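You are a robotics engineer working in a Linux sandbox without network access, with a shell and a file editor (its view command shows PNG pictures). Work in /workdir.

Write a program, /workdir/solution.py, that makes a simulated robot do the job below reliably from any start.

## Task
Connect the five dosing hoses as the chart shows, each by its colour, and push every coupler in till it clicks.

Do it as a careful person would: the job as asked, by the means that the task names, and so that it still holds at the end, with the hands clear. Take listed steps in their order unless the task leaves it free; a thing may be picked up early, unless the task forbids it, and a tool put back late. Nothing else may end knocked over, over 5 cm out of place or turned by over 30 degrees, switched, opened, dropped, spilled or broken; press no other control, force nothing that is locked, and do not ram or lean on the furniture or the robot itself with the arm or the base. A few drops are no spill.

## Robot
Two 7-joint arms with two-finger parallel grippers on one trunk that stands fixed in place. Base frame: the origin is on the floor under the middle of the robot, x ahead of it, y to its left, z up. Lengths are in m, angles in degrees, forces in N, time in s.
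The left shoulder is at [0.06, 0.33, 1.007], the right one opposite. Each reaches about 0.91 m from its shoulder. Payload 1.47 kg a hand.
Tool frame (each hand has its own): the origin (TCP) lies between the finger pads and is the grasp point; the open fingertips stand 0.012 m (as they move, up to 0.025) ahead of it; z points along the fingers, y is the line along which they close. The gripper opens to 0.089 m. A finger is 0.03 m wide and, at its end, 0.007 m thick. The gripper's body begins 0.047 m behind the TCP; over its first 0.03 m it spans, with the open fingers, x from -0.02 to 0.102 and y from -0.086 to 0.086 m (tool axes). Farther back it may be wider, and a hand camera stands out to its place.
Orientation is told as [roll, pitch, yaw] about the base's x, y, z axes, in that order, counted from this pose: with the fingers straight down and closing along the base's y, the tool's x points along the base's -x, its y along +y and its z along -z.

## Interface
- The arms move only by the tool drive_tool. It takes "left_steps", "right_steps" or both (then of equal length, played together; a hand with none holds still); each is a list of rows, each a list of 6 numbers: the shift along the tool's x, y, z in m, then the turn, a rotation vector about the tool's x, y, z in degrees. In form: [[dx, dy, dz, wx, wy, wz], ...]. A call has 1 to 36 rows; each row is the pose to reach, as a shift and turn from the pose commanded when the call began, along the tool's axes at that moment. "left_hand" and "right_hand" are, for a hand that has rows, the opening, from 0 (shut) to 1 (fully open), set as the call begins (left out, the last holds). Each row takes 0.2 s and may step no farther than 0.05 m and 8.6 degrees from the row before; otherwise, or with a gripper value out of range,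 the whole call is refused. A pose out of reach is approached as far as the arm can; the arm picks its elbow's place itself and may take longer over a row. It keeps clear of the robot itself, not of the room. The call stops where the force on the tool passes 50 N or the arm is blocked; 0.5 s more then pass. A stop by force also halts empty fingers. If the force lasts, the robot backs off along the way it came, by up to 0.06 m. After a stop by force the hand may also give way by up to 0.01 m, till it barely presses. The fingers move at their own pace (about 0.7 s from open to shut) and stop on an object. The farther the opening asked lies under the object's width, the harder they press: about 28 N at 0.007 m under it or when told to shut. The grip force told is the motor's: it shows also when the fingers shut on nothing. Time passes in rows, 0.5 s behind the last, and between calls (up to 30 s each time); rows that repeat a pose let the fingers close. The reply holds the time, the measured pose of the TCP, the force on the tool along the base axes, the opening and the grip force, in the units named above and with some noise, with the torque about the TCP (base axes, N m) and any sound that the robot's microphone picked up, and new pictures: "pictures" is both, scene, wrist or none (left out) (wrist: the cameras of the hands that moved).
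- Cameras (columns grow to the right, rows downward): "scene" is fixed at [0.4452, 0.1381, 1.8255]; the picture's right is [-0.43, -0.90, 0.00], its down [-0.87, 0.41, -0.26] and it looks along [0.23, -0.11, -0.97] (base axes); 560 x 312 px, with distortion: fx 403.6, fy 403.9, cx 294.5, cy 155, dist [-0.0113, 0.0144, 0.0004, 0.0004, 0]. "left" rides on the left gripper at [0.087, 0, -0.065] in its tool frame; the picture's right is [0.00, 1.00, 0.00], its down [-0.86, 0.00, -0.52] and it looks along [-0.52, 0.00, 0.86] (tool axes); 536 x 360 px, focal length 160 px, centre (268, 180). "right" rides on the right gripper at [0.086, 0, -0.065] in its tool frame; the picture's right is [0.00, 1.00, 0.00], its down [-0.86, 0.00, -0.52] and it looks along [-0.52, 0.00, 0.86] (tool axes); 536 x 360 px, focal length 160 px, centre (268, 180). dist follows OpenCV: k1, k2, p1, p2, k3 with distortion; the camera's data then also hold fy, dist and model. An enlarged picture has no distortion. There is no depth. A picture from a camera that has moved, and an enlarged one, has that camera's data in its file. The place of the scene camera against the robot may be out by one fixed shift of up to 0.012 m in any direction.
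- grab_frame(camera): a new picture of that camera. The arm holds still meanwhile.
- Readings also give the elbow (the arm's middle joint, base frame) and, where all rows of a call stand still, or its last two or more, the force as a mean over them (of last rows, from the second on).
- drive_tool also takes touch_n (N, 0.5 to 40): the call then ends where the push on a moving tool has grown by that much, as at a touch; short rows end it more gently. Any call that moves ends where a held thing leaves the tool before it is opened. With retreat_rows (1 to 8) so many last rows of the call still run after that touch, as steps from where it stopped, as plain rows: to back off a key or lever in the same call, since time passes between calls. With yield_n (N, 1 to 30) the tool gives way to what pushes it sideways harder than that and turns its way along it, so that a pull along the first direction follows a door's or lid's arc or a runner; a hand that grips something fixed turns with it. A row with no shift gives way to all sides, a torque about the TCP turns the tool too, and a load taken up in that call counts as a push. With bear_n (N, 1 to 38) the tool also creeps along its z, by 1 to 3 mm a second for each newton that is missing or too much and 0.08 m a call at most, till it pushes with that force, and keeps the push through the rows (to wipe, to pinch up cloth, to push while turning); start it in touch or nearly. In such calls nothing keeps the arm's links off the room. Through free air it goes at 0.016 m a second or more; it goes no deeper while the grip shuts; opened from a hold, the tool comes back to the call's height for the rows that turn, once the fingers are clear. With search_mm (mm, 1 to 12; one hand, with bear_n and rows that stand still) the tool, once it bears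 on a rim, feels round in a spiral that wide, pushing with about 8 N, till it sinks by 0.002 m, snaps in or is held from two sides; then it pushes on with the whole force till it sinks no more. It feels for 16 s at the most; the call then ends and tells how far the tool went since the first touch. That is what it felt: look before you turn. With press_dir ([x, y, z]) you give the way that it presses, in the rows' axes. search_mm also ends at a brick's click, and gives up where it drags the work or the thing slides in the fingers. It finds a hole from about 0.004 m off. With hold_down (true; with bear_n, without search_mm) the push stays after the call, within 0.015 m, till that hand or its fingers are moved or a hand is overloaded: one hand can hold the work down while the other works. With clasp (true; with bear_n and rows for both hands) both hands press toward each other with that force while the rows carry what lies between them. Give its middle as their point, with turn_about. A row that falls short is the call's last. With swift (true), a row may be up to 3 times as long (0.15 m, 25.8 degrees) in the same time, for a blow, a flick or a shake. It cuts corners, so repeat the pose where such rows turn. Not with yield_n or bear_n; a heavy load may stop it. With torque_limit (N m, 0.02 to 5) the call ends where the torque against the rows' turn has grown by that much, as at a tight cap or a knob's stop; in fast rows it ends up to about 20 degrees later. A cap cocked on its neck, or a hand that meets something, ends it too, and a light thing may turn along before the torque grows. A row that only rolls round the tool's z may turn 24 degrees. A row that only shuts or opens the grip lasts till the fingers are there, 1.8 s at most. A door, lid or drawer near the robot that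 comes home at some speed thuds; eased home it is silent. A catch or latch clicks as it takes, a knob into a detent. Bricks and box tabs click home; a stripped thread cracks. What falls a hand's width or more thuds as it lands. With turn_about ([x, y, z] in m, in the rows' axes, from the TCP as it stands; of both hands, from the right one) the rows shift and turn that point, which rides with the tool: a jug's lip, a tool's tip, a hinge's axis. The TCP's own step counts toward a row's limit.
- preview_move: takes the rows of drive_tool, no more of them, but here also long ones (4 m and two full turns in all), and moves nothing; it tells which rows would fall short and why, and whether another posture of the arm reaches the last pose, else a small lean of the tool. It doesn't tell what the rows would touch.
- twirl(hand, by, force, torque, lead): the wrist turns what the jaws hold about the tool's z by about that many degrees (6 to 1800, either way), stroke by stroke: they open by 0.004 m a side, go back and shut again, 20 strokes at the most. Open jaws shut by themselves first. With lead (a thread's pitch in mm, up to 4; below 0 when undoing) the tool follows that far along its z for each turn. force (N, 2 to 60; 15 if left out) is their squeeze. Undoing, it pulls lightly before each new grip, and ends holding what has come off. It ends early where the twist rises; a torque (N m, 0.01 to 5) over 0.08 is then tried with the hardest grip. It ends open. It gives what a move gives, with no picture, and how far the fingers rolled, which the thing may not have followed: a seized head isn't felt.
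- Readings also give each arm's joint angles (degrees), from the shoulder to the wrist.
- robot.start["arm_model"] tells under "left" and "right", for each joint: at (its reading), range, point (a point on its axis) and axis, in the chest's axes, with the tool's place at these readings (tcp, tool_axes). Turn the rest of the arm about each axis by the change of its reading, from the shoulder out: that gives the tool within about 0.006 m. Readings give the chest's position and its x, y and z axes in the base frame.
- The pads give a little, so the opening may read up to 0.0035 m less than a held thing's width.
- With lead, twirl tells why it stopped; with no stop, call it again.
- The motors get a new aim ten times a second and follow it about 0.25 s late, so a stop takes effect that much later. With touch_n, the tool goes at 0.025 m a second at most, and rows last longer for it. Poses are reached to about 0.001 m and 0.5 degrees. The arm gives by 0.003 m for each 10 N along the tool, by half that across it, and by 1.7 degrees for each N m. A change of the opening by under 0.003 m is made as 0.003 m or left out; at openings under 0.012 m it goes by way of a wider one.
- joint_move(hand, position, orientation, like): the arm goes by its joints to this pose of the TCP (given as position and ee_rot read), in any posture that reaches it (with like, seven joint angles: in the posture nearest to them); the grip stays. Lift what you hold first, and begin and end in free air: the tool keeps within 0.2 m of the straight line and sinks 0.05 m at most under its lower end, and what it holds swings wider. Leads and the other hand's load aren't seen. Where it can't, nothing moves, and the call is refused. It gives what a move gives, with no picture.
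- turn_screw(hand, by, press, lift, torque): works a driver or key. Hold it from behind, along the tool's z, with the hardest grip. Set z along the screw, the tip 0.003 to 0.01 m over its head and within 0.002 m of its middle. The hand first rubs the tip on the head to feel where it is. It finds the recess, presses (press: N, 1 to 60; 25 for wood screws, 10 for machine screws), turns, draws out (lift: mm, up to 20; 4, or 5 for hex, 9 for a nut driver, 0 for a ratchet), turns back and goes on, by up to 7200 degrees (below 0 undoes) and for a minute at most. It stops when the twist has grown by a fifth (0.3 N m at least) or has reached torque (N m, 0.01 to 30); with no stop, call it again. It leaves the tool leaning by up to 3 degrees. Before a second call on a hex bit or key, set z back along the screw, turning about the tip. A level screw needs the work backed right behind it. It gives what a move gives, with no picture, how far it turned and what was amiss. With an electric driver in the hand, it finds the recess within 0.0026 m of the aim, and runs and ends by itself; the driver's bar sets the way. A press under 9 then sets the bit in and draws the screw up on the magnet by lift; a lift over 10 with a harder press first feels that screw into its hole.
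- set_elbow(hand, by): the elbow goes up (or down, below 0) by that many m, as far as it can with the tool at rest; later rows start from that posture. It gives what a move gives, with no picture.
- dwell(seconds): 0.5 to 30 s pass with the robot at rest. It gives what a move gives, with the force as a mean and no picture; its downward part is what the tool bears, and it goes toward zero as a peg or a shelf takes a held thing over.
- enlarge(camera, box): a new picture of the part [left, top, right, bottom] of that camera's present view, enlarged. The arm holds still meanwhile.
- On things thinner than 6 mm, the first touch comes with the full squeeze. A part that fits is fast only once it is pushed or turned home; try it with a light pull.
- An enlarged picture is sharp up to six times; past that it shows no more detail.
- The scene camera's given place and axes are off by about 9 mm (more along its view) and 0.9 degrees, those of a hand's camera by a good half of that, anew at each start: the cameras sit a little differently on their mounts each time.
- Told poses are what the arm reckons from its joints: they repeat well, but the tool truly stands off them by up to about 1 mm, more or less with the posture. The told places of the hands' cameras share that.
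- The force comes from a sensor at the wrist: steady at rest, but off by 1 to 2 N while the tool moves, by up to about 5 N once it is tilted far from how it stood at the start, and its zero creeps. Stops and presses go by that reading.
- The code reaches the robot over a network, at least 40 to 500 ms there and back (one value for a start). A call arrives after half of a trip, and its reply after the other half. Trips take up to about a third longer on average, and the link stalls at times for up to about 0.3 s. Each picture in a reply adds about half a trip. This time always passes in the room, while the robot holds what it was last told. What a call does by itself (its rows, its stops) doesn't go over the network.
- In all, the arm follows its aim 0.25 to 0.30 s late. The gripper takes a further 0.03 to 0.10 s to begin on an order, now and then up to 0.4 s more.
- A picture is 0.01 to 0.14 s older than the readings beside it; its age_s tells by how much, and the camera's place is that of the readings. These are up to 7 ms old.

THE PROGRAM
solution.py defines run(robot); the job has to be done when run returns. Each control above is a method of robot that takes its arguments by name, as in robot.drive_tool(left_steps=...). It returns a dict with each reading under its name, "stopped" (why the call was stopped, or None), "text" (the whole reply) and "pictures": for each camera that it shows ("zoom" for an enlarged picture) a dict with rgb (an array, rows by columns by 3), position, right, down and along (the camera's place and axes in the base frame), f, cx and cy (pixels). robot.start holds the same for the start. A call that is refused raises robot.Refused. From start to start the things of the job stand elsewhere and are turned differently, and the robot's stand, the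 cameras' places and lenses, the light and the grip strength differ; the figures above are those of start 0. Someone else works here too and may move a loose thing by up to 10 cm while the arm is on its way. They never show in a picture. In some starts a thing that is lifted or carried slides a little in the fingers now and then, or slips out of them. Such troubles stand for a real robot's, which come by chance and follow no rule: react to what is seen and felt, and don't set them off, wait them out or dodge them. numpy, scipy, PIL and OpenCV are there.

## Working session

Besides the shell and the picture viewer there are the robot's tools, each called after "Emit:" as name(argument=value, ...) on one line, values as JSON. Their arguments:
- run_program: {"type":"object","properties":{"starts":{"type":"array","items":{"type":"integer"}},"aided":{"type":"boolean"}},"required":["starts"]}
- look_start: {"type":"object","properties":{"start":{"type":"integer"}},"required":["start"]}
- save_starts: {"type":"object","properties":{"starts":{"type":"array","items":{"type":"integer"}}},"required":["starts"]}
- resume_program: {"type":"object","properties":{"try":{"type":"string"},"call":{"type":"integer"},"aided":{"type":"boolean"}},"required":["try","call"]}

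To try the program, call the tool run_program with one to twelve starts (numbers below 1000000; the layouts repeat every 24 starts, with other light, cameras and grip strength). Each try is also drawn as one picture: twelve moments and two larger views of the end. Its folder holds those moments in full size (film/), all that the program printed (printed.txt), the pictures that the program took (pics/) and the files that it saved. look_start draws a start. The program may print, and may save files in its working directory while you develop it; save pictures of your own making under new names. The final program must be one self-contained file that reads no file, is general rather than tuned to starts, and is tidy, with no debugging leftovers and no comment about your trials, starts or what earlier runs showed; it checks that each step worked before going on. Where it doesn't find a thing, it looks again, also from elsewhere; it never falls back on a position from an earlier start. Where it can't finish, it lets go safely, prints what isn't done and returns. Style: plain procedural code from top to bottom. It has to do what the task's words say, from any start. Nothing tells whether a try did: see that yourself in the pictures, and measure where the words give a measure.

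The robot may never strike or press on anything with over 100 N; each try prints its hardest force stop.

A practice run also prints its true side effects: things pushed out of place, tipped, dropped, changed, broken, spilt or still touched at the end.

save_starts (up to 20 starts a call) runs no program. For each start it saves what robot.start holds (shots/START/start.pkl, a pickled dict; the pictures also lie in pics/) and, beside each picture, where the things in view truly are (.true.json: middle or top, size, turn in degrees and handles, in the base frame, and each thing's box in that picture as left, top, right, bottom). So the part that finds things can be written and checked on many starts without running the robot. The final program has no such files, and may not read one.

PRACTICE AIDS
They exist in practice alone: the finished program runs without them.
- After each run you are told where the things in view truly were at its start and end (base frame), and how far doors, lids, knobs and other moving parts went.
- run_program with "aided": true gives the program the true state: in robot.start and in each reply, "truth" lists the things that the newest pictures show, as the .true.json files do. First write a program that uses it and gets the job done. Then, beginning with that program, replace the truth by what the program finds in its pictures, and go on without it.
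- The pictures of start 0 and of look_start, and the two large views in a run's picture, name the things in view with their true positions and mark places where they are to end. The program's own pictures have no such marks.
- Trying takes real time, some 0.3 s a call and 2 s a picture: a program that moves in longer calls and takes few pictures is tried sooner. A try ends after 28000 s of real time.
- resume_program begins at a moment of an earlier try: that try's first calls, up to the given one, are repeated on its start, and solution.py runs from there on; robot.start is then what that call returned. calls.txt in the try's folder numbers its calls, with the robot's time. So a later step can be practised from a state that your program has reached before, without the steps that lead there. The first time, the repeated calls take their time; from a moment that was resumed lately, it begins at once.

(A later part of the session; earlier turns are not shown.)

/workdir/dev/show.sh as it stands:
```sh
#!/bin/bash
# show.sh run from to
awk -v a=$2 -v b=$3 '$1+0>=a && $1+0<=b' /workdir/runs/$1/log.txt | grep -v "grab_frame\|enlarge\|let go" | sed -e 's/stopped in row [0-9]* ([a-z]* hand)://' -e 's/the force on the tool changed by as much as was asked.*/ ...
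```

Emit:
run_program(starts=[3,4,8,13,15,16,17,19,20,22,23,1], aided=true)

```text
start 3: the program ran to its end; ended at 708 s after 426 calls; force stops 0; side effects: none; picture: runs/017_start3/film.png
truly, at the start (base frame, m): blue dosing hose middle [0.646, 0.041, 0.744]; blue coupler middle [0.61, 0.301, 0.748], turned 11.0 degrees; blue coupler middle [0.68, -0.219, 0.748], turned 161.0 degrees; green dosing hose middle [0.664, -0.189, 0.744]; green coupler middle [0.653, -0.042, 0.748], turned 52.0 degrees; green coupler middle [0.675, -0.337, 0.748], turned 31.0 degrees; red dosing hose middle [0.572, -0.107, 0.744]; red coupler middle [0.584, 0.106, 0.748], turned 1.0 degrees; red coupler middle [0.562, -0.32, 0.748], turned -2.0 degrees; yellow dosing hose middle [0.635, 0.274, 0.744]; yellow coupler middle [0.615, 0.505, 0.748], turned 24.0 degrees; yellow coupler middle [0.671, 0.043, 0.748], turned 59.0 degrees; purple dosing hose middle [0.565, 0.362, 0.744]; purple coupler middle [0.563, 0.535, 0.748], turned -16.0 degrees; purple coupler middle [0.568, 0.189, 0.748], turned -15.0 degrees
truly, at the end (base frame, m): blue dosing hose middle [0.749, 0.193, 0.98]; blue coupler middle [0.75, 0.363, 0.912], turned -2.0 degrees; blue coupler middle [0.726, 0.066, 0.823], turned 112.0 degrees; green dosing hose middle [0.735, -0.265, 0.891]; green coupler middle [0.73, -0.228, 0.798], turned 34.0 degrees; green coupler middle [0.73, -0.315, 0.823], turned -178.0 degrees; red dosing hose middle [0.732, 0.009, 0.899]; red coupler middle [0.726, 0.153, 0.823], turned -5.0 degrees; red coupler middle [0.73, -0.122, 0.798], turned 126.0 degrees; yellow dosing hose middle [0.728, 0.346, 0.965]; yellow coupler middle [0.723, 0.498,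 0.909], turned 7.0 degrees; yellow coupler middle [0.726, 0.226, 0.823], turned 123.0 degrees; purple dosing hose middle [0.731, -0.096, 0.896]; purple coupler middle [0.726, -0.006, 0.823], turned 49.0 degrees; purple coupler middle [0.73, -0.175, 0.798], turned -169.0 degrees; cutlery polisher stop button middle [0.564, 0.72, 0.77], slid to -0.0 (shut 0.0, open 0.004)
truly, parts that move: cutlery polisher stop button slides from 0 (shut) to 4 (open) mm: -0 at the start, -0 to -0 on the way, -0 at the end
All five hoses are connected.

start 4: the program ran to its end; ended at 29 s after 18 calls; force stops 0; side effects: none; picture: runs/017_start4/film.png
truly, at the start (base frame, m): blue dosing hose middle [0.607, -0.003, 0.744]; blue coupler middle [0.595, 0.26, 0.748], turned -27.0 degrees; blue coupler middle [0.618, -0.266, 0.748], turned -25.0 degrees; green dosing hose middle [0.665, -0.309, 0.744]; green coupler middle [0.655, -0.162, 0.748], turned -23.0 degrees; green coupler middle [0.675, -0.457, 0.748], turned -8.0 degrees; red dosing hose middle [0.585, -0.258, 0.744]; red coupler middle [0.586, -0.045, 0.748], turned 3.0 degrees; red coupler middle [0.584, -0.471, 0.748], turned -1.0 degrees; yellow dosing hose middle [0.644, 0.157, 0.744]; yellow coupler middle [0.653, 0.39, 0.748], turned 11.0 degrees; yellow coupler middle [0.634, -0.075, 0.748], turned 27.0 degrees; purple dosing hose middle [0.574, 0.226, 0.744]; purple coupler middle [0.572, 0.399, 0.748], turned -16.0 degrees; purple coupler middle [0.576, 0.053, 0.748], turned -15.0 degrees; rinse aid jerrycan middle [0.757, 0.209, 0.823], turned -97.0 degrees
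truly, at the end (base frame, m): blue dosing hose middle [0.607, -0.003, 0.744]; blue coupler middle [0.595, 0.26, 0.748], turned -27.0 degrees; blue coupler middle [0.618, -0.266, 0.748], turned -25.0 degrees; green dosing hose middle [0.665, -0.309, 0.744]; green coupler middle [0.655, -0.162, 0.748], turned -23.0 degrees; green coupler middle [0.675, -0.457, 0.748], turned -8.0 degrees; red dosing hose middle [0.585, -0.258, 0.744]; red coupler middle [0.586, -0.045, 0.748], turned 3.0 degrees; red coupler middle [0.584, -0.471, 0.748], turned -1.0 degrees; yellow dosing hose middle [0.644, 0.157, 0.744]; yellow coupler middle [0.653, 0.39, 0.748], turned 11.0 degrees; yellow coupler middle [0.634, -0.075, 0.748], turned 27.0 degrees; purple dosing hose middle [0.574, 0.226, 0.744]; purple coupler middle [0.572, 0.399, 0.748], turned -16.0 degrees; purple coupler middle [0.576, 0.053, 0.748], turned -15.0 degrees; cutlery polisher stop button middle [0.564, 0.57, 0.77], slid to -0.0 (shut 0.0, open 0.004)
truly, parts that move: cutlery polisher stop button slides from 0 (shut) to 4 (open) mm: -0 at the start, -0 to -0 on the way, -0 at the end
Stopped: the chart could not be read
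Not fully connected: yellow, blue, red, purple, green.

start 8: the program ran to its end; ended at 844 s after 600 calls; force stops 0; side effects: none; picture: runs/017_start8/film.png
truly, at the start (base frame, m): blue dosing hose middle [0.61, -0.13, 0.744]; blue coupler middle [0.599, 0.133, 0.748], turned -27.0 degrees; blue coupler middle [0.62, -0.392, 0.748], turned -25.0 degrees; green dosing hose middle [0.631, -0.389, 0.744]; green coupler middle [0.639, -0.241, 0.748], turned -31.0 degrees; green coupler middle [0.621, -0.537, 0.748], turned -16.0 degrees; red dosing hose middle [0.574, -0.307, 0.744]; red coupler middle [0.566, -0.094, 0.748], turned 5.0 degrees; red coupler middle [0.582, -0.519, 0.748], turned 2.0 degrees; yellow dosing hose middle [0.641, 0.098, 0.744]; yellow coupler middle [0.635, 0.331, 0.748], turned 15.0 degrees; yellow coupler middle [0.649, -0.135, 0.748], turned 29.0 degrees; purple dosing hose middle [0.582, 0.159, 0.744]; purple coupler middle [0.589, 0.332, 0.748], turned -19.0 degrees; purple coupler middle [0.577, -0.013, 0.748], turned -18.0 degrees
truly, at the end (base frame, m): blue dosing hose middle [0.728, -0.007, 0.981]; blue coupler middle [0.713, 0.163, 0.911], turned -33.0 degrees; blue coupler middle [0.726, -0.134, 0.823], turned 159.0 degrees; green dosing hose middle [0.733, -0.466, 0.891]; green coupler middle [0.73, -0.428, 0.798], turned 85.0 degrees; green coupler middle [0.73, -0.515, 0.823], turned 171.0 degrees; red dosing hose middle [0.729, -0.19, 0.899]; red coupler middle [0.726, -0.046, 0.823], turned 15.0 degrees; red coupler middle [0.73, -0.322, 0.798], turned 110.0 degrees; yellow dosing hose middle [0.721, 0.143, 0.966]; yellow coupler middle [0.714, 0.294, 0.909], turned 0.0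 degrees; yellow coupler middle [0.726, 0.026, 0.823], turned 153.0 degrees; purple dosing hose middle [0.735, -0.297, 0.895]; purple coupler middle [0.727, -0.206, 0.823], turned 42.0 degrees; purple coupler middle [0.73, -0.375, 0.798], turned 180.0 degrees; cutlery polisher stop button middle [0.564, 0.52, 0.77], slid to -0.0 (shut 0.0, open 0.004)
truly, parts that move: cutlery polisher stop button slides from 0 (shut) to 4 (open) mm: -0 at the start, -0 to -0 on the way, -0 at the end
yellow hose: the fingers missed the yellow coupler
yellow hose: the fingers met something beside the yellow coupler
yellow hose: no clear way for the left arm
yellow hose: no clear way for the left arm
yellow hose: the fingers met something beside the yellow coupler
yellow hose: the fingers met something beside the yellow coupler
blue hose: the fingers met something beside the blue coupler
All five hoses are connected.

start 13: the program ran to its end; ended at 768 s after 507 calls; force stops 0; side effects: none; picture: runs/017_start13/film.png
truly, at the start (base frame, m): blue dosing hose middle [0.613, 0.01, 0.744]; blue coupler middle [0.613, 0.273, 0.748], turned -34.0 degrees; blue coupler middle [0.613, -0.253, 0.748], turned -31.0 degrees; green dosing hose middle [0.671, -0.294, 0.744]; green coupler middle [0.658, -0.146, 0.748], turned -22.0 degrees; green coupler middle [0.683, -0.441, 0.748], turned -7.0 degrees; red dosing hose middle [0.569, -0.226, 0.744]; red coupler middle [0.561, -0.014, 0.748], turned 5.0 degrees; red coupler middle [0.576, -0.439, 0.748], turned 2.0 degrees; yellow dosing hose middle [0.64, 0.204, 0.744]; yellow coupler middle [0.621, 0.436, 0.748], turned 18.0 degrees; yellow coupler middle [0.66, -0.029, 0.748], turned 34.0 degrees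; purple dosing hose middle [0.583, 0.288, 0.744]; purple coupler middle [0.583, 0.461, 0.748], turned -17.0 degrees; purple coupler middle [0.582, 0.115, 0.748], turned -16.0 degrees; rinse aid jerrycan middle [0.754, 0.261, 0.823], turned -89.0 degrees
truly, at the end (base frame, m): blue dosing hose middle [0.726, 0.094, 0.981]; blue coupler middle [0.712, 0.26, 0.909], turned -7.0 degrees; blue coupler middle [0.726, -0.034, 0.823], turned 169.0 degrees; green dosing hose middle [0.733, -0.366, 0.891]; green coupler middle [0.73, -0.328, 0.798], turned 31.0 degrees; green coupler middle [0.73, -0.416, 0.823], turned 176.0 degrees; red dosing hose middle [0.729, -0.092, 0.899]; red coupler middle [0.726, 0.054, 0.823], turned -15.0 degrees; red coupler middle [0.73, -0.222, 0.798], turned 113.0 degrees; yellow dosing hose middle [0.739, 0.245, 0.963]; yellow coupler middle [0.758, 0.402, 0.909], turned 3.0 degrees; yellow coupler middle [0.727, 0.126, 0.823], turned 58.0 degrees; purple dosing hose middle [0.734, -0.196, 0.895]; purple coupler middle [0.726, -0.106, 0.823], turned 46.0 degrees; purple coupler middle [0.73, -0.275, 0.798], turned 174.0 degrees; cutlery polisher stop button middle [0.564, 0.62, 0.77], slid to -0.0 (shut 0.0, open 0.004)
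truly, parts that move: cutlery polisher stop button slides from 0 (shut) to 4 (open) mm: -0 at the start, -0 to -0 on the way, -0 at the end
blue hose: the fingers met something beside the blue coupler
All five hoses are connected.

start 15: the program ran to its end; ended at 931 s after 630 calls; force stops 0; side effects: none; picture: runs/017_start15/film.png
truly, at the start (base frame, m): blue dosing hose middle [0.613, -0.104, 0.744]; blue coupler middle [0.617, 0.16, 0.748], turned -30.0 degrees; blue coupler middle [0.608, -0.366, 0.748], turned -28.0 degrees; green dosing hose middle [0.661, -0.396, 0.744]; green coupler middle [0.645, -0.249, 0.748], turned -21.0 degrees; green coupler middle [0.676, -0.543, 0.748], turned -6.0 degrees; red dosing hose middle [0.589, -0.318, 0.744]; red coupler middle [0.588, -0.105, 0.748], turned 3.0 degrees; red coupler middle [0.59, -0.531, 0.748], turned 0.0 degrees; yellow dosing hose middle [0.644, 0.108, 0.744]; yellow coupler middle [0.642, 0.341, 0.748], turned 14.0 degrees; yellow coupler middle [0.646, -0.125, 0.748], turned 30.0 degrees; purple dosing hose middle [0.582, 0.185, 0.744]; purple coupler middle [0.601, 0.357, 0.748], turned -23.0 degrees; purple coupler middle [0.563, 0.013, 0.748], turned -22.0 degrees; rinse aid jerrycan middle [0.75, 0.157, 0.823], turned -85.0 degrees
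truly, at the end (base frame, m): blue dosing hose middle [0.746, -0.011, 0.978]; blue coupler middle [0.709, 0.154, 0.909], turned -27.0 degrees; blue coupler middle [0.727, -0.134, 0.823], turned -167.0 degrees; green dosing hose middle [0.732, -0.466, 0.891]; green coupler middle [0.73, -0.428, 0.798], turned 84.0 degrees; green coupler middle [0.73, -0.515, 0.823], turned 171.0 degrees; red dosing hose middle [0.736, -0.19, 0.898]; red coupler middle [0.726, -0.046, 0.823], turned 14.0 degrees; red coupler middle [0.73, -0.322, 0.798], turned 90.0 degrees; yellow dosing hose middle [0.725, 0.145, 0.965]; yellow coupler middle [0.719, 0.301, 0.909], turned -19.0 degrees; yellow coupler middle [0.727, 0.026, 0.823], turned 170.0 degrees; purple dosing hose middle [0.733, -0.296, 0.895]; purple coupler middle [0.726, -0.206, 0.823], turned 42.0 degrees; purple coupler middle [0.73, -0.375, 0.798], turned 175.0 degrees; cutlery polisher stop button middle [0.564, 0.52, 0.77], slid to -0.0 (shut 0.0, open 0.004)
truly, parts that move: cutlery polisher stop button slides from 0 (shut) to 4 (open) mm: -0 at the start, -0 to -0 on the way, -0 at the end; cutlery polisher lid turns from 0 (shut) to 97 (open) degrees: -0 at the start, -0 to -0 on the way, -0 at the end; cutlery polisher start button slides from 0 (shut) to 4 (open) mm: -0 at the start, -0 to -0 on the way, -0 at the end
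yellow hose: the fingers met something beside the yellow coupler
yellow hose: the fingers have no room at the yellow coupler
yellow hose: the fingers have no room at the yellow coupler
yellow hose: no loose yellow coupler was found
All five hoses are connected.

start 16: the program ran to its end; ended at 813 s after 496 calls; force stops 0; side effects: none; picture: runs/017_start16/film.png
truly, at the start (base frame, m): blue dosing hose middle [0.6, 0.037, 0.744]; blue coupler middle [0.599, 0.301, 0.748], turned -30.0 degrees; blue coupler middle [0.599, -0.225, 0.748], turned -27.0 degrees; green dosing hose middle [0.668, -0.243, 0.744]; green coupler middle [0.651, -0.096, 0.748], turned -21.0 degrees; green coupler middle [0.684, -0.39, 0.748], turned -6.0 degrees; red dosing hose middle [0.579, -0.224, 0.744]; red coupler middle [0.581, -0.011, 0.748], turned 3.0 degrees; red coupler middle [0.578, -0.437, 0.748], turned -1.0 degrees; yellow dosing hose middle [0.623, 0.233, 0.744]; yellow coupler middle [0.617, 0.466, 0.748], turned 15.0 degrees; yellow coupler middle [0.629, 0.0, 0.748], turned 31.0 degrees; purple dosing hose middle [0.569, 0.286, 0.744]; purple coupler middle [0.577, 0.459, 0.748], turned -19.0 degrees; purple coupler middle [0.563, 0.113, 0.748], turned -18.0 degrees; rinse aid jerrycan middle [0.767, 0.275, 0.823], turned -90.0 degrees
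truly, at the end (base frame, m): blue dosing hose middle [0.732, 0.102, 0.978]; blue coupler middle [0.725, 0.275, 0.909], turned -27.0 degrees; blue coupler middle [0.727, -0.034, 0.823], turned 169.0 degrees; green dosing hose middle [0.733, -0.366, 0.891]; green coupler middle [0.73, -0.328, 0.798], turned 30.0 degrees; green coupler middle [0.73, -0.415, 0.823], turned 175.0 degrees; red dosing hose middle [0.733, -0.092, 0.899]; red coupler middle [0.726, 0.053, 0.823], turned -15.0 degrees; red coupler middle [0.73, -0.222, 0.798], turned 118.0 degrees; yellow dosing hose middle [0.731, 0.248, 0.964]; yellow coupler middle [0.722, 0.404, 0.909], turned -21.0 degrees; yellow coupler middle [0.726, 0.126, 0.823], turned 147.0 degrees; purple dosing hose middle [0.729, -0.192, 0.895]; purple coupler middle [0.726, -0.106, 0.823], turned 135.0 degrees; purple coupler middle [0.73, -0.275, 0.798], turned -178.0 degrees; cutlery polisher stop button middle [0.564, 0.62, 0.77], slid to -0.0 (shut 0.0, open 0.004)
truly, parts that move: cutlery polisher stop button slides from 0 (shut) to 4 (open) mm: -0 at the start, -0 to -0 on the way, -0 at the end
yellow hose: the fingers met something beside the yellow coupler
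All five hoses are connected.

start 17: the program ran to its end; ended at 767 s after 527 calls; force stops 0; side effects: none; picture: runs/017_start17/film.png
truly, at the start (base frame, m): blue dosing hose middle [0.62, 0.054, 0.744]; blue coupler middle [0.649, 0.314, 0.753], turned 3.0 degrees; blue coupler middle [0.617, -0.208, 0.748], turned 178.0 degrees; green dosing hose middle [0.645, -0.221, 0.744]; green coupler middle [0.643, -0.073, 0.748], turned -25.0 degrees; green coupler middle [0.646, -0.369, 0.748], turned -12.0 degrees; red dosing hose middle [0.56, -0.166, 0.744]; red coupler middle [0.562, 0.047, 0.748], turned 3.0 degrees; red coupler middle [0.559, -0.379, 0.748], turned -1.0 degrees; yellow dosing hose middle [0.657, 0.276, 0.744]; yellow coupler middle [0.66, 0.509, 0.748], turned 13.0 degrees; yellow coupler middle [0.659, 0.043, 0.748], turned 59.0 degrees; purple dosing hose middle [0.587, 0.324, 0.744]; purple coupler middle [0.612, 0.495, 0.748], turned -1.0 degrees; purple coupler middle [0.578, 0.152, 0.748], turned 31.0 degrees; rinse aid jerrycan middle [0.744, 0.316, 0.823], turned -94.0 degrees
truly, at the end (base frame, m): blue dosing hose middle [0.724, 0.146, 0.98]; blue coupler middle [0.704, 0.315, 0.909], turned 10.0 degrees; blue coupler middle [0.726, 0.016, 0.824], turned 129.0 degrees; green dosing hose middle [0.732, -0.316, 0.891]; green coupler middle [0.729, -0.278, 0.798], turned 35.0 degrees; green coupler middle [0.73, -0.366, 0.823], turned -178.0 degrees; red dosing hose middle [0.727, -0.041, 0.899]; red coupler middle [0.726, 0.104, 0.823], turned -16.0 degrees; red coupler middle [0.73, -0.172, 0.798], turned 116.0 degrees; yellow dosing hose middle [0.761, 0.3, 0.964]; yellow coupler middle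 [0.773, 0.443, 0.909], turned 118.0 degrees; yellow coupler middle [0.726, 0.176, 0.823], turned -178.0 degrees; purple dosing hose middle [0.729, -0.121, 0.87]; purple coupler middle [0.707, 0.032, 0.824], turned 22.0 degrees; purple coupler middle [0.73, -0.225, 0.799], turned 148.0 degrees; cutlery polisher stop button middle [0.564, 0.67, 0.77], slid to -0.0 (shut 0.0, open 0.004)
truly, parts that move: cutlery polisher stop button slides from 0 (shut) to 4 (open) mm: -0 at the start, -0 to -0 on the way, -0 at the end
purple hose: the fingers have no room at the purple coupler
purple hose: the fingers have no room at the purple coupler
purple hose: the fingers have no room at the purple coupler
purple hose: the fingers have no room at the purple coupler
purple hose: the fingers have no room at the purple coupler
purple hose: the fingers have no room at the purple coupler
purple hose: the fingers have no room at the purple coupler
purple hose: the fingers have no room at the purple coupler
purple hose: the fingers have no room at the purple coupler
purple hose: the fingers have no room at the purple coupler
purple hose: the fingers have no room at the purple coupler
purple hose: the fingers have no room at the purple coupler
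purple hose: the fingers have no room at the purple coupler
Not fully connected: purple.

start 19: the program ran to its end; ended at 615 s after 384 calls; force stops 0; side effects: none; picture: runs/017_start19/film.png
truly, at the start (base frame, m): blue dosing hose middle [0.613, -0.006, 0.744]; blue coupler middle [0.602, 0.257, 0.748], turned -27.0 degrees; blue coupler middle [0.623, -0.268, 0.748], turned -25.0 degrees; green dosing hose middle [0.659, -0.297, 0.744]; green coupler middle [0.641, -0.151, 0.748], turned -20.0 degrees; green coupler middle [0.676, -0.444, 0.748], turned -5.0 degrees; red dosing hose middle [0.6, -0.221, 0.744]; red coupler middle [0.584, -0.008, 0.748], turned 8.0 degrees; red coupler middle [0.616, -0.433, 0.748], turned 4.0 degrees; yellow dosing hose middle [0.645, 0.216, 0.744]; yellow coupler middle [0.639, 0.449, 0.748], turned 15.0 degrees; yellow coupler middle [0.652, -0.017, 0.748], turned 31.0 degrees; purple dosing hose middle [0.562, 0.281, 0.744]; purple coupler middle [0.556, 0.454, 0.748], turned -15.0 degrees; purple coupler middle [0.567, 0.108, 0.748], turned -14.0 degrees
truly, at the end (base frame, m): blue dosing hose middle [0.729, 0.091, 0.981]; blue coupler middle [0.708, 0.257, 0.909], turned -7.0 degrees; blue coupler middle [0.726, -0.034, 0.823], turned 169.0 degrees; green dosing hose middle [0.734, -0.366, 0.891]; green coupler middle [0.73, -0.328, 0.798], turned 32.0 degrees; green coupler middle [0.73, -0.415, 0.823], turned 176.0 degrees; red dosing hose middle [0.733, -0.092, 0.899]; red coupler middle [0.726, 0.053, 0.823], turned -16.0 degrees; red coupler middle [0.73, -0.222, 0.798], turned 129.0 degrees; yellow dosing hose middle [0.751, 0.245, 0.965]; yellow coupler middle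 [0.764, 0.397, 0.909], turned 4.0 degrees; yellow coupler middle [0.727, 0.126, 0.823], turned 153.0 degrees; purple dosing hose middle [0.731, -0.196, 0.895]; purple coupler middle [0.726, -0.106, 0.823], turned 46.0 degrees; purple coupler middle [0.73, -0.275, 0.798], turned 180.0 degrees; cutlery polisher stop button middle [0.564, 0.62, 0.77], slid to -0.0 (shut 0.0, open 0.004)
truly, parts that move: cutlery polisher stop button slides from 0 (shut) to 4 (open) mm: -0 at the start, -0 to -0 on the way, -0 at the end
All five hoses are connected.

start 20: the program ran to its end; ended at 576 s after 367 calls; force stops 0; side effects: none; picture: runs/017_start20/film.png
truly, at the start (base frame, m): blue dosing hose middle [0.669, -0.003, 0.744]; blue coupler middle [0.667, 0.26, 0.748], turned -29.0 degrees; blue coupler middle [0.671, -0.266, 0.748], turned -27.0 degrees; green dosing hose middle [0.662, -0.305, 0.744]; green coupler middle [0.647, -0.157, 0.748], turned -22.0 degrees; green coupler middle [0.676, -0.452, 0.748], turned -7.0 degrees; red dosing hose middle [0.584, -0.262, 0.744]; red coupler middle [0.579, -0.049, 0.748], turned 5.0 degrees; red coupler middle [0.589, -0.475, 0.748], turned 1.0 degrees; yellow dosing hose middle [0.64, 0.154, 0.744]; yellow coupler middle [0.645, 0.386, 0.748], turned 12.0 degrees; yellow coupler middle [0.635, -0.08, 0.748], turned 28.0 degrees; purple dosing hose middle [0.559, 0.236, 0.744]; purple coupler middle [0.556, 0.409, 0.748], turned -16.0 degrees; purple coupler middle [0.562, 0.063, 0.748], turned -15.0 degrees; rinse aid jerrycan middle [0.782, 0.224, 0.823], turned -91.0 degrees
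truly, at the end (base frame, m): blue dosing hose middle [0.742, 0.051, 0.978]; blue coupler middle [0.741, 0.224, 0.909], turned -28.0 degrees; blue coupler middle [0.726, -0.084, 0.823], turned 165.0 degrees; green dosing hose middle [0.734, -0.416, 0.891]; green coupler middle [0.73, -0.378, 0.798], turned 27.0 degrees; green coupler middle [0.73, -0.465, 0.823], turned 171.0 degrees; red dosing hose middle [0.733, -0.142, 0.899]; red coupler middle [0.726, 0.003, 0.823], turned -21.0 degrees; red coupler middle [0.73, -0.272, 0.798], turned 139.0 degrees; yellow dosing hose middle [0.745, 0.196, 0.965]; yellow coupler middle [0.766, 0.348, 0.909], turned -26.0 degrees; yellow coupler middle [0.726, 0.076, 0.823], turned 153.0 degrees; purple dosing hose middle [0.732, -0.247, 0.895]; purple coupler middle [0.726, -0.156, 0.823], turned 40.0 degrees; purple coupler middle [0.73, -0.325, 0.798], turned 177.0 degrees; cutlery polisher stop button middle [0.564, 0.57, 0.77], slid to -0.0 (shut 0.0, open 0.004)
truly, parts that move: cutlery polisher stop button slides from 0 (shut) to 4 (open) mm: -0 at the start, -0 to -0 on the way, -0 at the end
All five hoses are connected.

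start 22: the program ran to its end; ended at 772 s after 447 calls; force stops 0; side effects: none; picture: runs/017_start22/film.png
truly, at the start (base frame, m): blue dosing hose middle [0.606, 0.044, 0.744]; blue coupler middle [0.607, 0.307, 0.748], turned -30.0 degrees; blue coupler middle [0.605, -0.219, 0.748], turned -27.0 degrees; green dosing hose middle [0.669, -0.276, 0.744]; green coupler middle [0.652, -0.129, 0.748], turned -21.0 degrees; green coupler middle [0.684, -0.424, 0.748], turned -6.0 degrees; red dosing hose middle [0.579, -0.211, 0.744]; red coupler middle [0.576, 0.002, 0.748], turned 4.0 degrees; red coupler middle [0.582, -0.424, 0.748], turned 1.0 degrees; yellow dosing hose middle [0.662, 0.196, 0.744]; yellow coupler middle [0.672, 0.428, 0.748], turned 10.0 degrees; yellow coupler middle [0.652, -0.037, 0.748], turned 24.0 degrees; purple dosing hose middle [0.592, 0.257, 0.744]; purple coupler middle [0.605, 0.429, 0.748], turned -21.0 degrees; purple coupler middle [0.58, 0.084, 0.748], turned -20.0 degrees; rinse aid jerrycan middle [0.783, 0.252, 0.823], turned -90.0 degrees
truly, at the end (base frame, m): blue dosing hose middle [0.746, 0.093, 0.983]; blue coupler middle [0.742, 0.251, 0.909], turned 27.0 degrees; blue coupler middle [0.727, -0.034, 0.823], turned -164.0 degrees; green dosing hose middle [0.734, -0.366, 0.891]; green coupler middle [0.73, -0.328, 0.798], turned 30.0 degrees; green coupler middle [0.73, -0.415, 0.823], turned 177.0 degrees; red dosing hose middle [0.732, -0.091, 0.899]; red coupler middle [0.726, 0.054, 0.823], turned -30.0 degrees; red coupler middle [0.731, -0.222, 0.798], turned 130.0 degrees; yellow dosing hose middle [0.756, 0.241, 0.966]; yellow coupler middle [0.772, 0.39, 0.909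], turned 4.0 degrees; yellow coupler middle [0.727, 0.126, 0.823], turned 139.0 degrees; purple dosing hose middle [0.736, -0.196, 0.895]; purple coupler middle [0.727, -0.106, 0.823], turned 46.0 degrees; purple coupler middle [0.73, -0.275, 0.798], turned -179.0 degrees
truly, parts that move: cutlery polisher stop button slides from 0 (shut) to 4 (open) mm: -0 at the start, -0 to -0 on the way, -0 at the end; cutlery polisher lid turns from 0 (shut) to 97 (open) degrees: -0 at the start, -0 to -0 on the way, -0 at the end
blue hose: the fingers met something beside the blue coupler
All five hoses are connected.

start 23: the program ran to its end; ended at 598 s after 404 calls; force stops 0; side effects: none; picture: runs/017_start23/film.png
truly, at the start (base frame, m): blue dosing hose middle [0.672, -0.019, 0.744]; blue coupler middle [0.662, 0.244, 0.748], turned -28.0 degrees; blue coupler middle [0.68, -0.282, 0.748], turned -25.0 degrees; green dosing hose middle [0.662, -0.298, 0.744]; green coupler middle [0.645, -0.151, 0.748], turned -21.0 degrees; green coupler middle [0.677, -0.445, 0.748], turned -6.0 degrees; red dosing hose middle [0.57, -0.252, 0.744]; red coupler middle [0.564, -0.039, 0.748], turned 5.0 degrees; red coupler middle [0.575, -0.465, 0.748], turned 1.0 degrees; yellow dosing hose middle [0.631, 0.18, 0.744]; yellow coupler middle [0.615, 0.413, 0.748], turned 17.0 degrees; yellow coupler middle [0.648, -0.052, 0.748], turned 33.0 degrees; purple dosing hose middle [0.564, 0.221, 0.744]; purple coupler middle [0.567, 0.394, 0.748], turned -18.0 degrees; purple coupler middle [0.56, 0.048, 0.748], turned -17.0 degrees; rinse aid jerrycan middle [0.807, 0.201, 0.823], turned -81.0 degrees
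truly, at the end (base frame, m): blue dosing hose middle [0.756, 0.031, 0.982]; blue coupler middle [0.766, 0.194, 0.909], turned -10.0 degrees; blue coupler middle [0.727, -0.084, 0.823], turned 120.0 degrees; green dosing hose middle [0.735, -0.416, 0.891]; green coupler middle [0.73, -0.378, 0.798], turned 26.0 degrees; green coupler middle [0.73, -0.466, 0.823], turned 172.0 degrees; red dosing hose middle [0.733, -0.141, 0.899]; red coupler middle [0.726, 0.004, 0.823], turned -21.0 degrees; red coupler middle [0.73, -0.272, 0.798], turned 152.0 degrees; yellow dosing hose middle [0.724, 0.2, 0.964]; yellow coupler middle [0.714, 0.355, 0.909], turned -2.0 degrees; yellow coupler middle [0.726, 0.076, 0.823], turned 162.0 degrees; purple dosing hose middle [0.732, -0.246, 0.896]; purple coupler middle [0.726, -0.156, 0.823], turned 42.0 degrees; purple coupler middle [0.73, -0.325, 0.798], turned 175.0 degrees; cutlery polisher stop button middle [0.564, 0.57, 0.77], slid to -0.0 (shut 0.0, open 0.004)
truly, parts that move: cutlery polisher stop button slides from 0 (shut) to 4 (open) mm: -0 at the start, -0 to -0 on the way, -0 at the end
All five hoses are connected.

start 1: the program ran to its end; ended at 657 s after 441 calls; force stops 0; side effects: none; picture: runs/017_start1/film.png
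truly, at the start (base frame, m): blue dosing hose middle [0.614, -0.013, 0.744]; blue coupler middle [0.615, 0.25, 0.748], turned -30.0 degrees; blue coupler middle [0.612, -0.276, 0.748], turned -27.0 degrees; green dosing hose middle [0.649, -0.271, 0.744]; green coupler middle [0.661, -0.124, 0.748], turned -32.0 degrees; green coupler middle [0.635, -0.419, 0.748], turned -17.0 degrees; red dosing hose middle [0.555, -0.197, 0.744]; red coupler middle [0.555, 0.016, 0.748], turned 3.0 degrees; red coupler middle [0.556, -0.41, 0.748], turned 0.0 degrees; yellow dosing hose middle [0.642, 0.183, 0.744]; yellow coupler middle [0.645, 0.416, 0.748], turned 12.0 degrees; yellow coupler middle [0.64, -0.05, 0.748], turned 29.0 degrees; purple dosing hose middle [0.578, 0.27, 0.744]; purple coupler middle [0.578, 0.443, 0.748], turned -23.0 degrees; purple coupler middle [0.578, 0.097, 0.748], turned -24.0 degrees; rinse aid jerrycan middle [0.743, 0.254, 0.823], turned -79.0 degrees
truly, at the end (base frame, m): blue dosing hose middle [0.727, 0.091, 0.984]; blue coupler middle [0.702, 0.246, 0.909], turned 27.0 degrees; blue coupler middle [0.726, -0.034, 0.823], turned -158.0 degrees; green dosing hose middle [0.735, -0.366, 0.892]; green coupler middle [0.73, -0.328, 0.8], turned 30.0 degrees; green coupler middle [0.73, -0.415, 0.823], turned 176.0 degrees; red dosing hose middle [0.73, -0.091, 0.899]; red coupler middle [0.726, 0.054, 0.823], turned -15.0 degrees; red coupler middle [0.73, -0.222, 0.798], turned 102.0 degrees; yellow dosing hose middle [0.736, 0.242, 0.967]; yellow coupler middle [0.731, 0.392, 0.909], turned 4.0 degrees; yellow coupler middle [0.727, 0.126, 0.823], turned 166.0 degrees; purple dosing hose middle [0.736, -0.196, 0.896]; purple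 coupler middle [0.727, -0.106, 0.825], turned 45.0 degrees; purple coupler middle [0.73, -0.275, 0.798], turned -179.0 degrees; cutlery polisher stop button middle [0.564, 0.62, 0.77], slid to -0.0 (shut 0.0, open 0.004)
truly, parts that move: cutlery polisher stop button slides from 0 (shut) to 4 (open) mm: -0 at the start, -0 to -0 on the way, -0 at the end
All five hoses are connected.
```

```bash
cd /workdir && for s in 3 8 1 17; do echo "--- $s"; grep -n "pop\|=== END\|holds\|!!!" runs/017_start$s/log.txt | cut -c1-150 | head -60; done
```

```text
--- 3
27:  45.1 === END green [] [[0.654, -0.043, 0.75], [0.676, -0.337, 0.749]]
58:  81.5 === END green [] [[0.654, -0.043, 0.75], [0.636, -0.345, 0.749]]
95: 125.6   holds -0.1 True
98: 128.6 === END green [9] [[0.677, -0.124, 0.761], [0.635, -0.344, 0.749]]
137: 169.9   holds 0.2 True
140: 172.9 === END blue [8, 9] [[0.611, 0.3, 0.75], [0.684, -0.218, 0.75]]
174: 212.8 === END blue [8, 9] [[0.596, 0.322, 0.749], [0.684, -0.218, 0.75]]
223: 273.6   holds -1.3 True
226: 276.6 === END blue [1, 8, 9] [[0.595, 0.322, 0.749], [0.706, -0.015, 0.761]]
275: 329.1   holds -0.6 True
278: 332.4 === END yellow [1, 4, 8, 9] [[0.615, 0.505, 0.749], [0.672, 0.045, 0.75]]
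328: 391.2   holds -1.3 True
331: 394.2 === END yellow [0, 1, 4, 8, 9] [[0.616, 0.506, 0.749], [0.686, 0.167, 0.761]]
364: 430.3 === END yellow [0, 1, 4, 8, 9] [[0.616, 0.506, 0.749], [0.616, 0.196, 0.762]]
402: 468.8   holds -0.8 True
405: 471.8 === END red [0, 1, 2, 4, 8, 9] [[0.584, 0.103, 0.75], [0.562, -0.319, 0.749]]
444: 514.2   holds -1.2 True
447: 517.2 === END red [0, 1, 2, 3, 4, 8, 9] [[0.584, 0.106, 0.749], [0.628, -0.13, 0.761]]
490: 567.0   holds -0.8 True
493: 570.0 === END purple [0, 1, 2, 3, 4, 6, 8, 9] [[0.562, 0.536, 0.747], [0.569, 0.192, 0.751]]
537: 622.1   holds -1.2 True
540: 625.1 === END purple [0, 1, 2, 3, 4, 6, 7, 8, 9] [[0.675, 0.058, 0.761], [0.569, 0.189, 0.749]]
581: 671.4   holds -1.1 True
644: 708.0 !!! All five hoses are connected.
--- 8
29:  45.8 === END green [] [[0.64, -0.246, 0.751], [0.623, -0.535, 0.753]]
72:  95.5   holds 0.1 True
75:  98.3 === END green [9] [[0.669, -0.331, 0.761], [0.622, -0.537, 0.749]]
131: 153.7   holds 0.1 True
134: 156.4 === END yellow [8, 9] [[0.635, 0.328, 0.749], [0.649, -0.134, 0.75]]
176: 199.3 === END yellow [8, 9] [[0.597, 0.35, 0.749], [0.649, -0.134, 0.75]]
203: 223.4 !!! yellow hose: the fingers missed the yellow coupler
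204: 223.4 === END yellow [8, 9] [[0.597, 0.35, 0.765], [0.649, -0.134, 0.75]]
232: 248.6 !!! yellow hose: the fingers met something beside the yellow coupler
233: 248.6 === END yellow [8, 9] [[0.627, 0.352, 0.749], [0.649, -0.134, 0.75]]
254: 264.3 !!! yellow hose: no clear way for the left arm
255: 264.3 === END yellow [8, 9] [[0.628, 0.353, 0.749], [0.649, -0.134, 0.75]]
276: 278.9 !!! yellow hose: no clear way for the left arm
277: 278.9 === END yellow [8, 9] [[0.628, 0.353, 0.749], [0.649, -0.134, 0.75]]
304: 301.5 !!! yellow hose: the fingers met something beside the yellow coupler
305: 301.5 === END yellow [8, 9] [[0.627, 0.352, 0.749], [0.649, -0.134, 0.75]]
332: 325.9 !!! yellow hose: the fingers met something beside the yellow coupler
333: 325.9 === END blue [8, 9] [[0.599, 0.13, 0.75], [0.621, -0.388, 0.752]]
358: 345.0 !!! blue hose: the fingers met something beside the blue coupler
359: 345.0 === END blue [8, 9] [[0.599, 0.133, 0.749], [0.621, -0.388, 0.752]]
398: 383.6 === END blue [8, 9] [[0.577, 0.154, 0.749], [0.621, -0.388, 0.752]]
447: 435.0   holds 0.0 True
450: 437.8 === END blue [1, 8, 9] [[0.577, 0.154, 0.749], [0.651, -0.21, 0.761]]
491: 480.1   holds -0.5 True
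494: 482.9 === END purple [1, 4, 8, 9] [[0.589, 0.33, 0.75], [0.578, -0.012, 0.751]]
536: 525.3   holds -0.9 True
539: 528.1 === END purple [1, 4, 7, 8, 9] [[0.684, -0.144, 0.761], [0.577, -0.014, 0.749]]
577: 563.0   holds -0.5 True
580: 565.7 === END red [1, 4, 5, 7, 8, 9] [[0.568, -0.097, 0.751], [0.585, -0.516, 0.754]]
620: 610.8   holds -0.9 True
623: 613.6 === END red [1, 3, 4, 5, 7, 8, 9] [[0.567, -0.095, 0.749], [0.64, -0.332, 0.761]]
661: 652.1   holds -0.4 True
711: 675.0 === END yellow [1, 3, 4, 5, 6, 7, 8, 9] [[0.628, 0.353, 0.749], [0.649, -0.134, 0.75]]
749: 710.4 === END yellow [1, 3, 4, 5, 6, 7, 8, 9] [[0.597, 0.351, 0.749], [0.649, -0.134, 0.75]]
795: 757.8   holds -0.1 True
798: 760.6 === END yellow [0, 1, 3, 4, 5, 6, 7, 8, 9] [[0.596, 0.352, 0.749], [0.664, -0.036, 0.761]]
838: 800.9   holds 0.0 True
916: 843.8 !!! All five hoses are connected.
--- 1
28:  42.4 === END green [] [[0.662, -0.127, 0.752], [0.637, -0.415, 0.754]]
66:  88.1   holds -0.4 True
69:  90.8 === END green [9] [[0.686, -0.227, 0.761], [0.636, -0.418, 0.749]]
119: 145.6   holds -0.3 True
122: 148.3 === END yellow [8, 9] [[0.645, 0.413, 0.751], [0.64, -0.047, 0.751]]
160: 189.5 === END yellow [8, 9] [[0.616, 0.435, 0.749], [0.64, -0.047, 0.751]]
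208: 237.6   holds 0.1 True
211: 240.3 === END yellow [0, 8, 9] [[0.615, 0.437, 0.749], [0.664, 0.067, 0.761]]
251: 280.5   holds 0.2 True
254: 283.3 === END blue [0, 2, 8, 9] [[0.615, 0.248, 0.752], [0.613, -0.272, 0.752]]
295: 323.1 === END blue [0, 2, 8, 9] [[0.616, 0.389, 0.749], [0.613, -0.272, 0.752]]
344: 372.3   holds 0.3 True
347: 375.0 === END blue [0, 2, 4, 8, 9] [[0.631, 0.333, 0.761], [0.611, -0.136, 0.749]]
394: 423.9   holds 0.5 True
397: 426.6 === END purple [0, 1, 2, 4, 8, 9] [[0.578, 0.438, 0.751], [0.579, 0.099, 0.751]]
437: 473.3   holds 0.2 True
440: 476.2 === END purple [0, 1, 2, 4, 7, 8, 9] [[0.682, -0.046, 0.761], [0.579, 0.098, 0.749]]
483: 522.4   holds -0.5 True
486: 525.1 === END red [0, 1, 2, 4, 5, 7, 8, 9] [[0.556, 0.011, 0.751], [0.556, -0.412, 0.748]]
532: 571.7   holds -0.3 True
535: 574.5 === END red [0, 1, 2, 3, 4, 5, 7, 8, 9] [[0.555, 0.016, 0.749], [0.623, -0.23, 0.761]]
578: 620.4   holds -0.4 True
653: 657.2 !!! All five hoses are connected.
--- 17
28:  40.0 === END green [] [[0.642, -0.076, 0.751], [0.645, -0.367, 0.752]]
67:  90.0   holds 1.0 True
70:  92.6 === END green [9] [[0.674, -0.179, 0.76], [0.646, -0.37, 0.749]]
108: 135.0   holds 0.7 True
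111: 137.6 === END yellow [8, 9] [[0.659, 0.505, 0.751], [0.658, 0.044, 0.751]]
147: 176.3 === END yellow [8, 9] [[0.659, 0.505, 0.751], [0.584, -0.058, 0.748]]
190: 223.8   holds -1.3 True
193: 226.4 === END yellow [2, 8, 9] [[0.66, 0.5, 0.76], [0.585, -0.057, 0.748]]
242: 286.4   holds -1.6 True
245: 288.9 === END blue [0, 2, 8, 9] [[0.65, 0.314, 0.753], [0.617, -0.207, 0.75]]
283: 321.6 === END blue [0, 2, 8, 9] [[0.584, 0.336, 0.748], [0.617, -0.207, 0.75]]
332: 375.7   holds -1.3 True
335: 378.3 === END blue [0, 1, 2, 8, 9] [[0.582, 0.337, 0.753], [0.641, -0.058, 0.76]]
379: 426.3   holds -1.2 True
382: 428.9 === END purple [0, 1, 2, 4, 8, 9] [[0.611, 0.494, 0.749], [0.578, 0.154, 0.752]]
432: 487.3   holds -0.9 True
435: 489.9 === END purple [0, 1, 2, 4, 7, 8, 9] [[0.693, 0.006, 0.76], [0.578, 0.151, 0.749]]
466: 506.2 !!! purple hose: the fingers have no room at the purple coupler
467: 506.2 === END purple [0, 1, 2, 4, 7, 8, 9] [[0.705, 0.031, 0.824], [0.578, 0.151, 0.749]]
482: 515.9 !!! purple hose: the fingers have no room at the purple coupler
483: 515.9 === END purple [0, 1, 2, 4, 7, 8, 9] [[0.705, 0.031, 0.825], [0.578, 0.151, 0.749]]
498: 525.6 !!! purple hose: the fingers have no room at the purple coupler
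499: 525.6 === END purple [0, 1, 2, 4, 7, 8, 9] [[0.705, 0.031, 0.824], [0.578, 0.151, 0.749]]
514: 535.4 !!! purple hose: the fingers have no room at the purple coupler
515: 535.4 === END purple [0, 1, 2, 4, 7, 8, 9] [[0.705, 0.031, 0.824], [0.578, 0.151, 0.749]]
530: 545.5 !!! purple hose: the fingers have no room at the purple coupler
531: 545.5 === END purple [0, 1, 2, 4, 7, 8, 9] [[0.705, 0.031, 0.824], [0.578, 0.151, 0.749]]
546: 554.0 !!! purple hose: the fingers have no room at the purple coupler
547: 554.0 === END red [0, 1, 2, 4, 7, 8, 9] [[0.561, 0.044, 0.749], [0.558, -0.378, 0.75]]
589: 601.5   holds -1.0 True
592: 604.1 === END red [0, 1, 2, 3, 4, 7, 8, 9] [[0.561, 0.047, 0.748], [0.627, -0.18, 0.76]]
634: 646.2   holds 0.4 True
699: 672.8 === END purple [0, 1, 2, 3, 4, 6, 7, 8, 9] [[0.705, 0.031, 0.825], [0.578, 0.151, 0.749]]
715: 679.2 !!! purple hose: the fingers have no room at the purple coupler
716: 679.2 === END purple [0, 1, 2, 3, 4, 6, 7, 8, 9] [[0.707, 0.031, 0.824], [0.578, 0.151, 0.749]]
731: 688.0 !!! purple hose: the fingers have no room at the purple coupler
732: 688.0 === END purple [0, 1, 2, 3, 4, 6, 7, 8, 9] [[0.707, 0.031, 0.824], [0.578, 0.151, 0.749]]
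747: 696.9 !!! purple hose: the fingers have no room at the purple coupler
748: 696.9 === END purple [0, 1, 2, 3, 4, 6, 7, 8, 9] [[0.707, 0.031, 0.824], [0.578, 0.151, 0.749]]
763: 707.0 !!! purple hose: the fingers have no room at the purple coupler
764: 707.0 === END purple [0, 1, 2, 3, 4, 6, 7, 8, 9] [[0.706, 0.031, 0.824], [0.578, 0.151, 0.749]]
779: 715.3 !!! purple hose: the fingers have no room at the purple coupler
780: 715.3 === END purple [0, 1, 2, 3, 4, 6, 7, 8, 9] [[0.706, 0.031, 0.824], [0.578, 0.151, 0.749]]
795: 725.5 !!! purple hose: the fingers have no room at the purple coupler
796: 725.5 === END purple [0, 1, 2, 3, 4, 6, 7, 8, 9] [[0.707, 0.031, 0.824], [0.578, 0.151, 0.749]]
811: 734.0 !!! purple hose: the fingers have no room at the purple coupler
875: 766.9 !!! Not fully connected: purple.
```

```bash
cd /workdir && dev/show.sh 017_start3 255 280; echo; dev/show.sh 017_start8 420 440; echo; dev/show.sh 017_start1 130 150; echo; dev/show.sh 017_start1 505 527
```

```text
 256.0 push 7 False [ 0. 0.2 -3.3] [0.02, 0.04, -0.24]
 256.0 #152 drive l {'bear_n': 10, 'search_mm': 5} [0.7289, 0.3633, 0.9249] [ 46 79 -73 118 -4 -69 73] F [0.5, 3.0, -1.2] gap 0.0184 SANK ['the left tool went since the first touch: [-0.0012
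 259.2 hole [-0. 0.4 -9.4]
 259.2 #153 drive l {'touch_n': 25} [0.7282, 0.3635, 0.9229] [ 45 79 -72 118 -1 -70 71] F [-1.3, 0.8, 1.8] gap 0.0184 TOUCH
 263.1 push 25 False [ 0.4 0.5 -10.7] [-0.03, 0.06, -0.27]
 263.1 #154 drive l {'left_hand': 0.25} [0.7287, 0.3641, 0.9217] [ 45 79 -72 117 0 -70 71] F [1.1, 2.0, -0.9] gap 0.022 
 264.5 #155 drive l {'left_hand': 0.0} [0.7288, 0.3636, 0.9221] [ 45 79 -72 117 -1 -70 71] F [1.1, 1.6, -0.5] gap 0.0184 
 265.9 #156 drive l {'touch_n': 32} [0.7285, 0.3636, 0.9161] [ 44 82 -70 116 5 -71 69] F [-0.1, -0.2, 1.2] gap 0.0184 TOUCH
 271.2 push 32 True [ 2.5 0.7 -16.5] [0.0, -0.02, -0.32]
 271.2 #157 drive l {'touch_n': 4.0} [0.7286, 0.3635, 0.919] [ 44 81 -70 117 3 -71 69] F [0.1, 1.6, -1.0] gap 0.0184 TOUCH
 273.6 holds -1.3 True
 273.6 #158 drive l {'left_hand': 0.34} [0.7287, 0.3635, 0.9169] [ 44 81 -70 117 4 -71 69] F [1.2, 2.1, -0.6] gap 0.03 
 275.0 #159 drive l [0.6887, 0.3643, 0.9251] [ 48 78 -70 126 3 -76 68] F [1.3, 2.2, -1.0] gap 0.03 
 276.6 === END blue [1, 8, 9] [[0.595, 0.322, 0.749], [0.706, -0.015, 0.761]]
 276.6 #160 joint l [0.65, 0.2517, 0.9081] [ 62 46 -57 139 0 -53 56] dq 5 F [1.1, 1.5, -0.8] gap 0.03 
 278.5 #161 joint l [0.6122, 0.1402, 0.8921] [ 54 22 -33 140 4 -30 32] dq 2 F [0.4, 1.2, -0.7] gap 0.03 
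 280.0 #162 joint l [0.5367, -0.0856, 0.8604] [ 41 24 0 114 0 16 0] dq 0 F [0.2, 0.8, 0.0] gap 0.03 

 420.7 push 7 False [ 1.1 -0.8 -9. ] [0.04, 0.0, -0.13]
 420.7 hole [ 1.1 -0.8 -9. ]
 420.7 #298 drive l {'touch_n': 25} [0.6933, 0.1667, 0.9258] [ -6 43 29 123 10 -65 -22] F [-4.6, 0.5, 0.3] gap 0.0185 TOUCH
 425.2 push 25 False [ 4. -1.5 -12. ] [-0.02, -0.08, -0.17]
 425.2 #299 drive l {'left_hand': 0.25} [0.6941, 0.1663, 0.9252] [ -6 44 29 123 10 -65 -22] F [-2.4, 1.3, 0.4] gap 0.022 
 426.5 #300 drive l {'left_hand': 0.0} [0.6934, 0.1664, 0.9259] [ -6 43 29 123 11 -65 -22] F [-4.4, 2.4, 2.4] gap 0.0171 
 427.8 #301 drive l {'touch_n': 32} [0.6931, 0.1667, 0.9191] [ -4 47 28 121 9 -70 -22] F [-5.2, 2.6, 3.2] gap 0.0168 TOUCH
 432.8 push 32 True [ 6.1 -1.5 -17.3] [0.08, -0.04, -0.14]
 432.8 #302 drive l {'touch_n': 4.0} [0.6937, 0.1666, 0.9214] [ -4 46 28 122 9 -69 -22] F [-4.1, 1.2, 0.4] gap 0.0168 TOUCH
 435.0 holds 0.0 True
 435.0 #303 drive l {'left_hand': 0.34} [0.6937, 0.1666, 0.9202] [ -4 47 28 121 9 -69 -22] F [-2.2, 1.3, 0.5] gap 0.0304 
 436.3 #304 drive l [0.6549, 0.1732, 0.9301] [ -6 41 29 131 10 -73 -20] F [-2.5, 1.3, 0.4] gap 0.0304 
 437.8 === END blue [1, 8, 9] [[0.577, 0.154, 0.749], [0.651, -0.21, 0.761]]
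 437.8 #305 joint l [0.517, 0.3463, 0.9954] [-13 -24 13 160 2 -6 -8] dq 3 F [-2.2, 0.4, 0.2] gap 0.0304 

 130.7 push 7 False [-0.6 0. -6.4] [0.01, 0.04, 0.06]
 130.7 hole [-0.6 0. -6.4]
 130.7 #81 drive r {'touch_n': 25} [0.712, -0.3283, 0.8195] [ -2 51 2 119 0 -62 -2] F [-3.7, 0.1, 0.7] gap 0.0161 TOUCH
 134.9 push 25 False [ 1.8 0. -9.9] [0.03, 0.01, 0.1]
 134.9 #82 drive r {'right_hand': 0.25} [0.713, -0.3286, 0.819] [ -2 52 2 119 0 -62 -2] F [0.1, -0.5, 0.2] gap 0.022 
 136.2 #83 drive r {'right_hand': 0.0} [0.7129, -0.3285, 0.8191] [ -2 52 2 119 0 -62 -2] F [0.0, -0.2, 0.5] gap 0.0161 
 137.4 #84 drive r {'touch_n': 32} [0.7153, -0.3283, 0.8066] [ -2 56 2 116 0 -67 -2] F [-1.6, 0.6, 1.9] gap 0.0161 TOUCH
 143.3 push 32 True [ 7.5 0.2 -21.6] [0.02, -0.03, 0.03]
 143.3 #85 drive r {'touch_n': 4.0} [0.7155, -0.3284, 0.8086] [ -2 56 2 116 0 -66 -2] F [-2.3, 0.9, 0.4] gap 0.0161 TOUCH
 145.6 holds -0.3 True
 145.6 #86 drive r {'right_hand': 0.34} [0.7165, -0.3286, 0.8076] [ -2 56 2 116 0 -66 -2] F [0.2, -0.1, 0.2] gap 0.0301 
 146.8 #87 drive r [0.6769, -0.3285, 0.823] [ -2 51 2 126 0 -71 -2] F [0.2, -0.6, 0.0] gap 0.0301 
 148.3 === END yellow [8, 9] [[0.645, 0.413, 0.751], [0.64, -0.047, 0.751]]
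 148.3 #88 joint r [0.5285, -0.4245, 0.9413] [-12 -12 1 155 2 -5 -3] dq 2 F [-0.1, -0.3, -0.2] gap 0.0301 

 505.2 nose [ 0.4 -0.2 -2.2] tilt 0.2
 505.2 #326 drive r {'touch_n': 7} [0.7098, -0.1104, 0.8496] [ 22 42 -1 116 8 -41 -3] F [2.0, 0.4, -2.7] gap 0.0161 TOUCH
 507.2 push 7 False [ 0.4 -0.1 -7.4] [0.03, 0.01, 0.02]
 507.2 hole [ 0.4 -0.1 -7.4]
 507.2 #327 drive r {'touch_n': 25} [0.711, -0.1103, 0.8457] [ 22 44 0 116 8 -45 -3] F [-0.2, -0.6, -0.5] gap 0.0161 TOUCH
 511.7 push 25 False [ 3.3 0.5 -10.6] [0.07, -0.07, 0.02]
 511.7 #328 drive r {'right_hand': 0.25} [0.7111, -0.11, 0.8452] [ 22 45 0 115 8 -45 -3] F [0.3, -0.2, 0.3] gap 0.022 
 513.0 #329 drive r {'right_hand': 0.0} [0.7111, -0.1101, 0.8453] [ 22 45 0 115 8 -45 -3] F [0.5, -0.5, 0.6] gap 0.0161 
 514.2 #330 drive r {'touch_n': 32} [0.7136, -0.1098, 0.8345] [ 21 48 0 114 7 -49 -2] F [-2.0, -0.3, 2.0] gap 0.0161 TOUCH
 520.0 push 32 True [ 7.8 1.7 -20.8] [0.07, -0.02, 0.03]
 520.0 #331 drive r {'touch_n': 4.0} [0.7138, -0.1094, 0.8365] [ 21 48 0 114 7 -48 -3] F [-3.0, -0.9, 0.4] gap 0.0161 TOUCH
 522.4 holds -0.5 True
 522.4 #332 drive r {'right_hand': 0.34} [0.7143, -0.1095, 0.8352] [ 21 48 0 113 7 -49 -2] F [0.4, -0.3, 0.4] gap 0.0301 
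 523.6 #333 drive r [0.6781, -0.1186, 0.8551] [ 22 42 0 123 8 -52 -2] F [0.4, 0.0, 0.2] gap 0.0301 
 525.1 === END red [0, 1, 2, 4, 5, 7, 8, 9] [[0.556, 0.011, 0.751], [0.556, -0.412, 0.748]]
 525.1 #334 joint r [0.5295, -0.3192, 0.957] [ 3 -16 -1 154 2 5 0] dq 1 F [-0.3, -0.1, -0.1] gap 0.0301 
```

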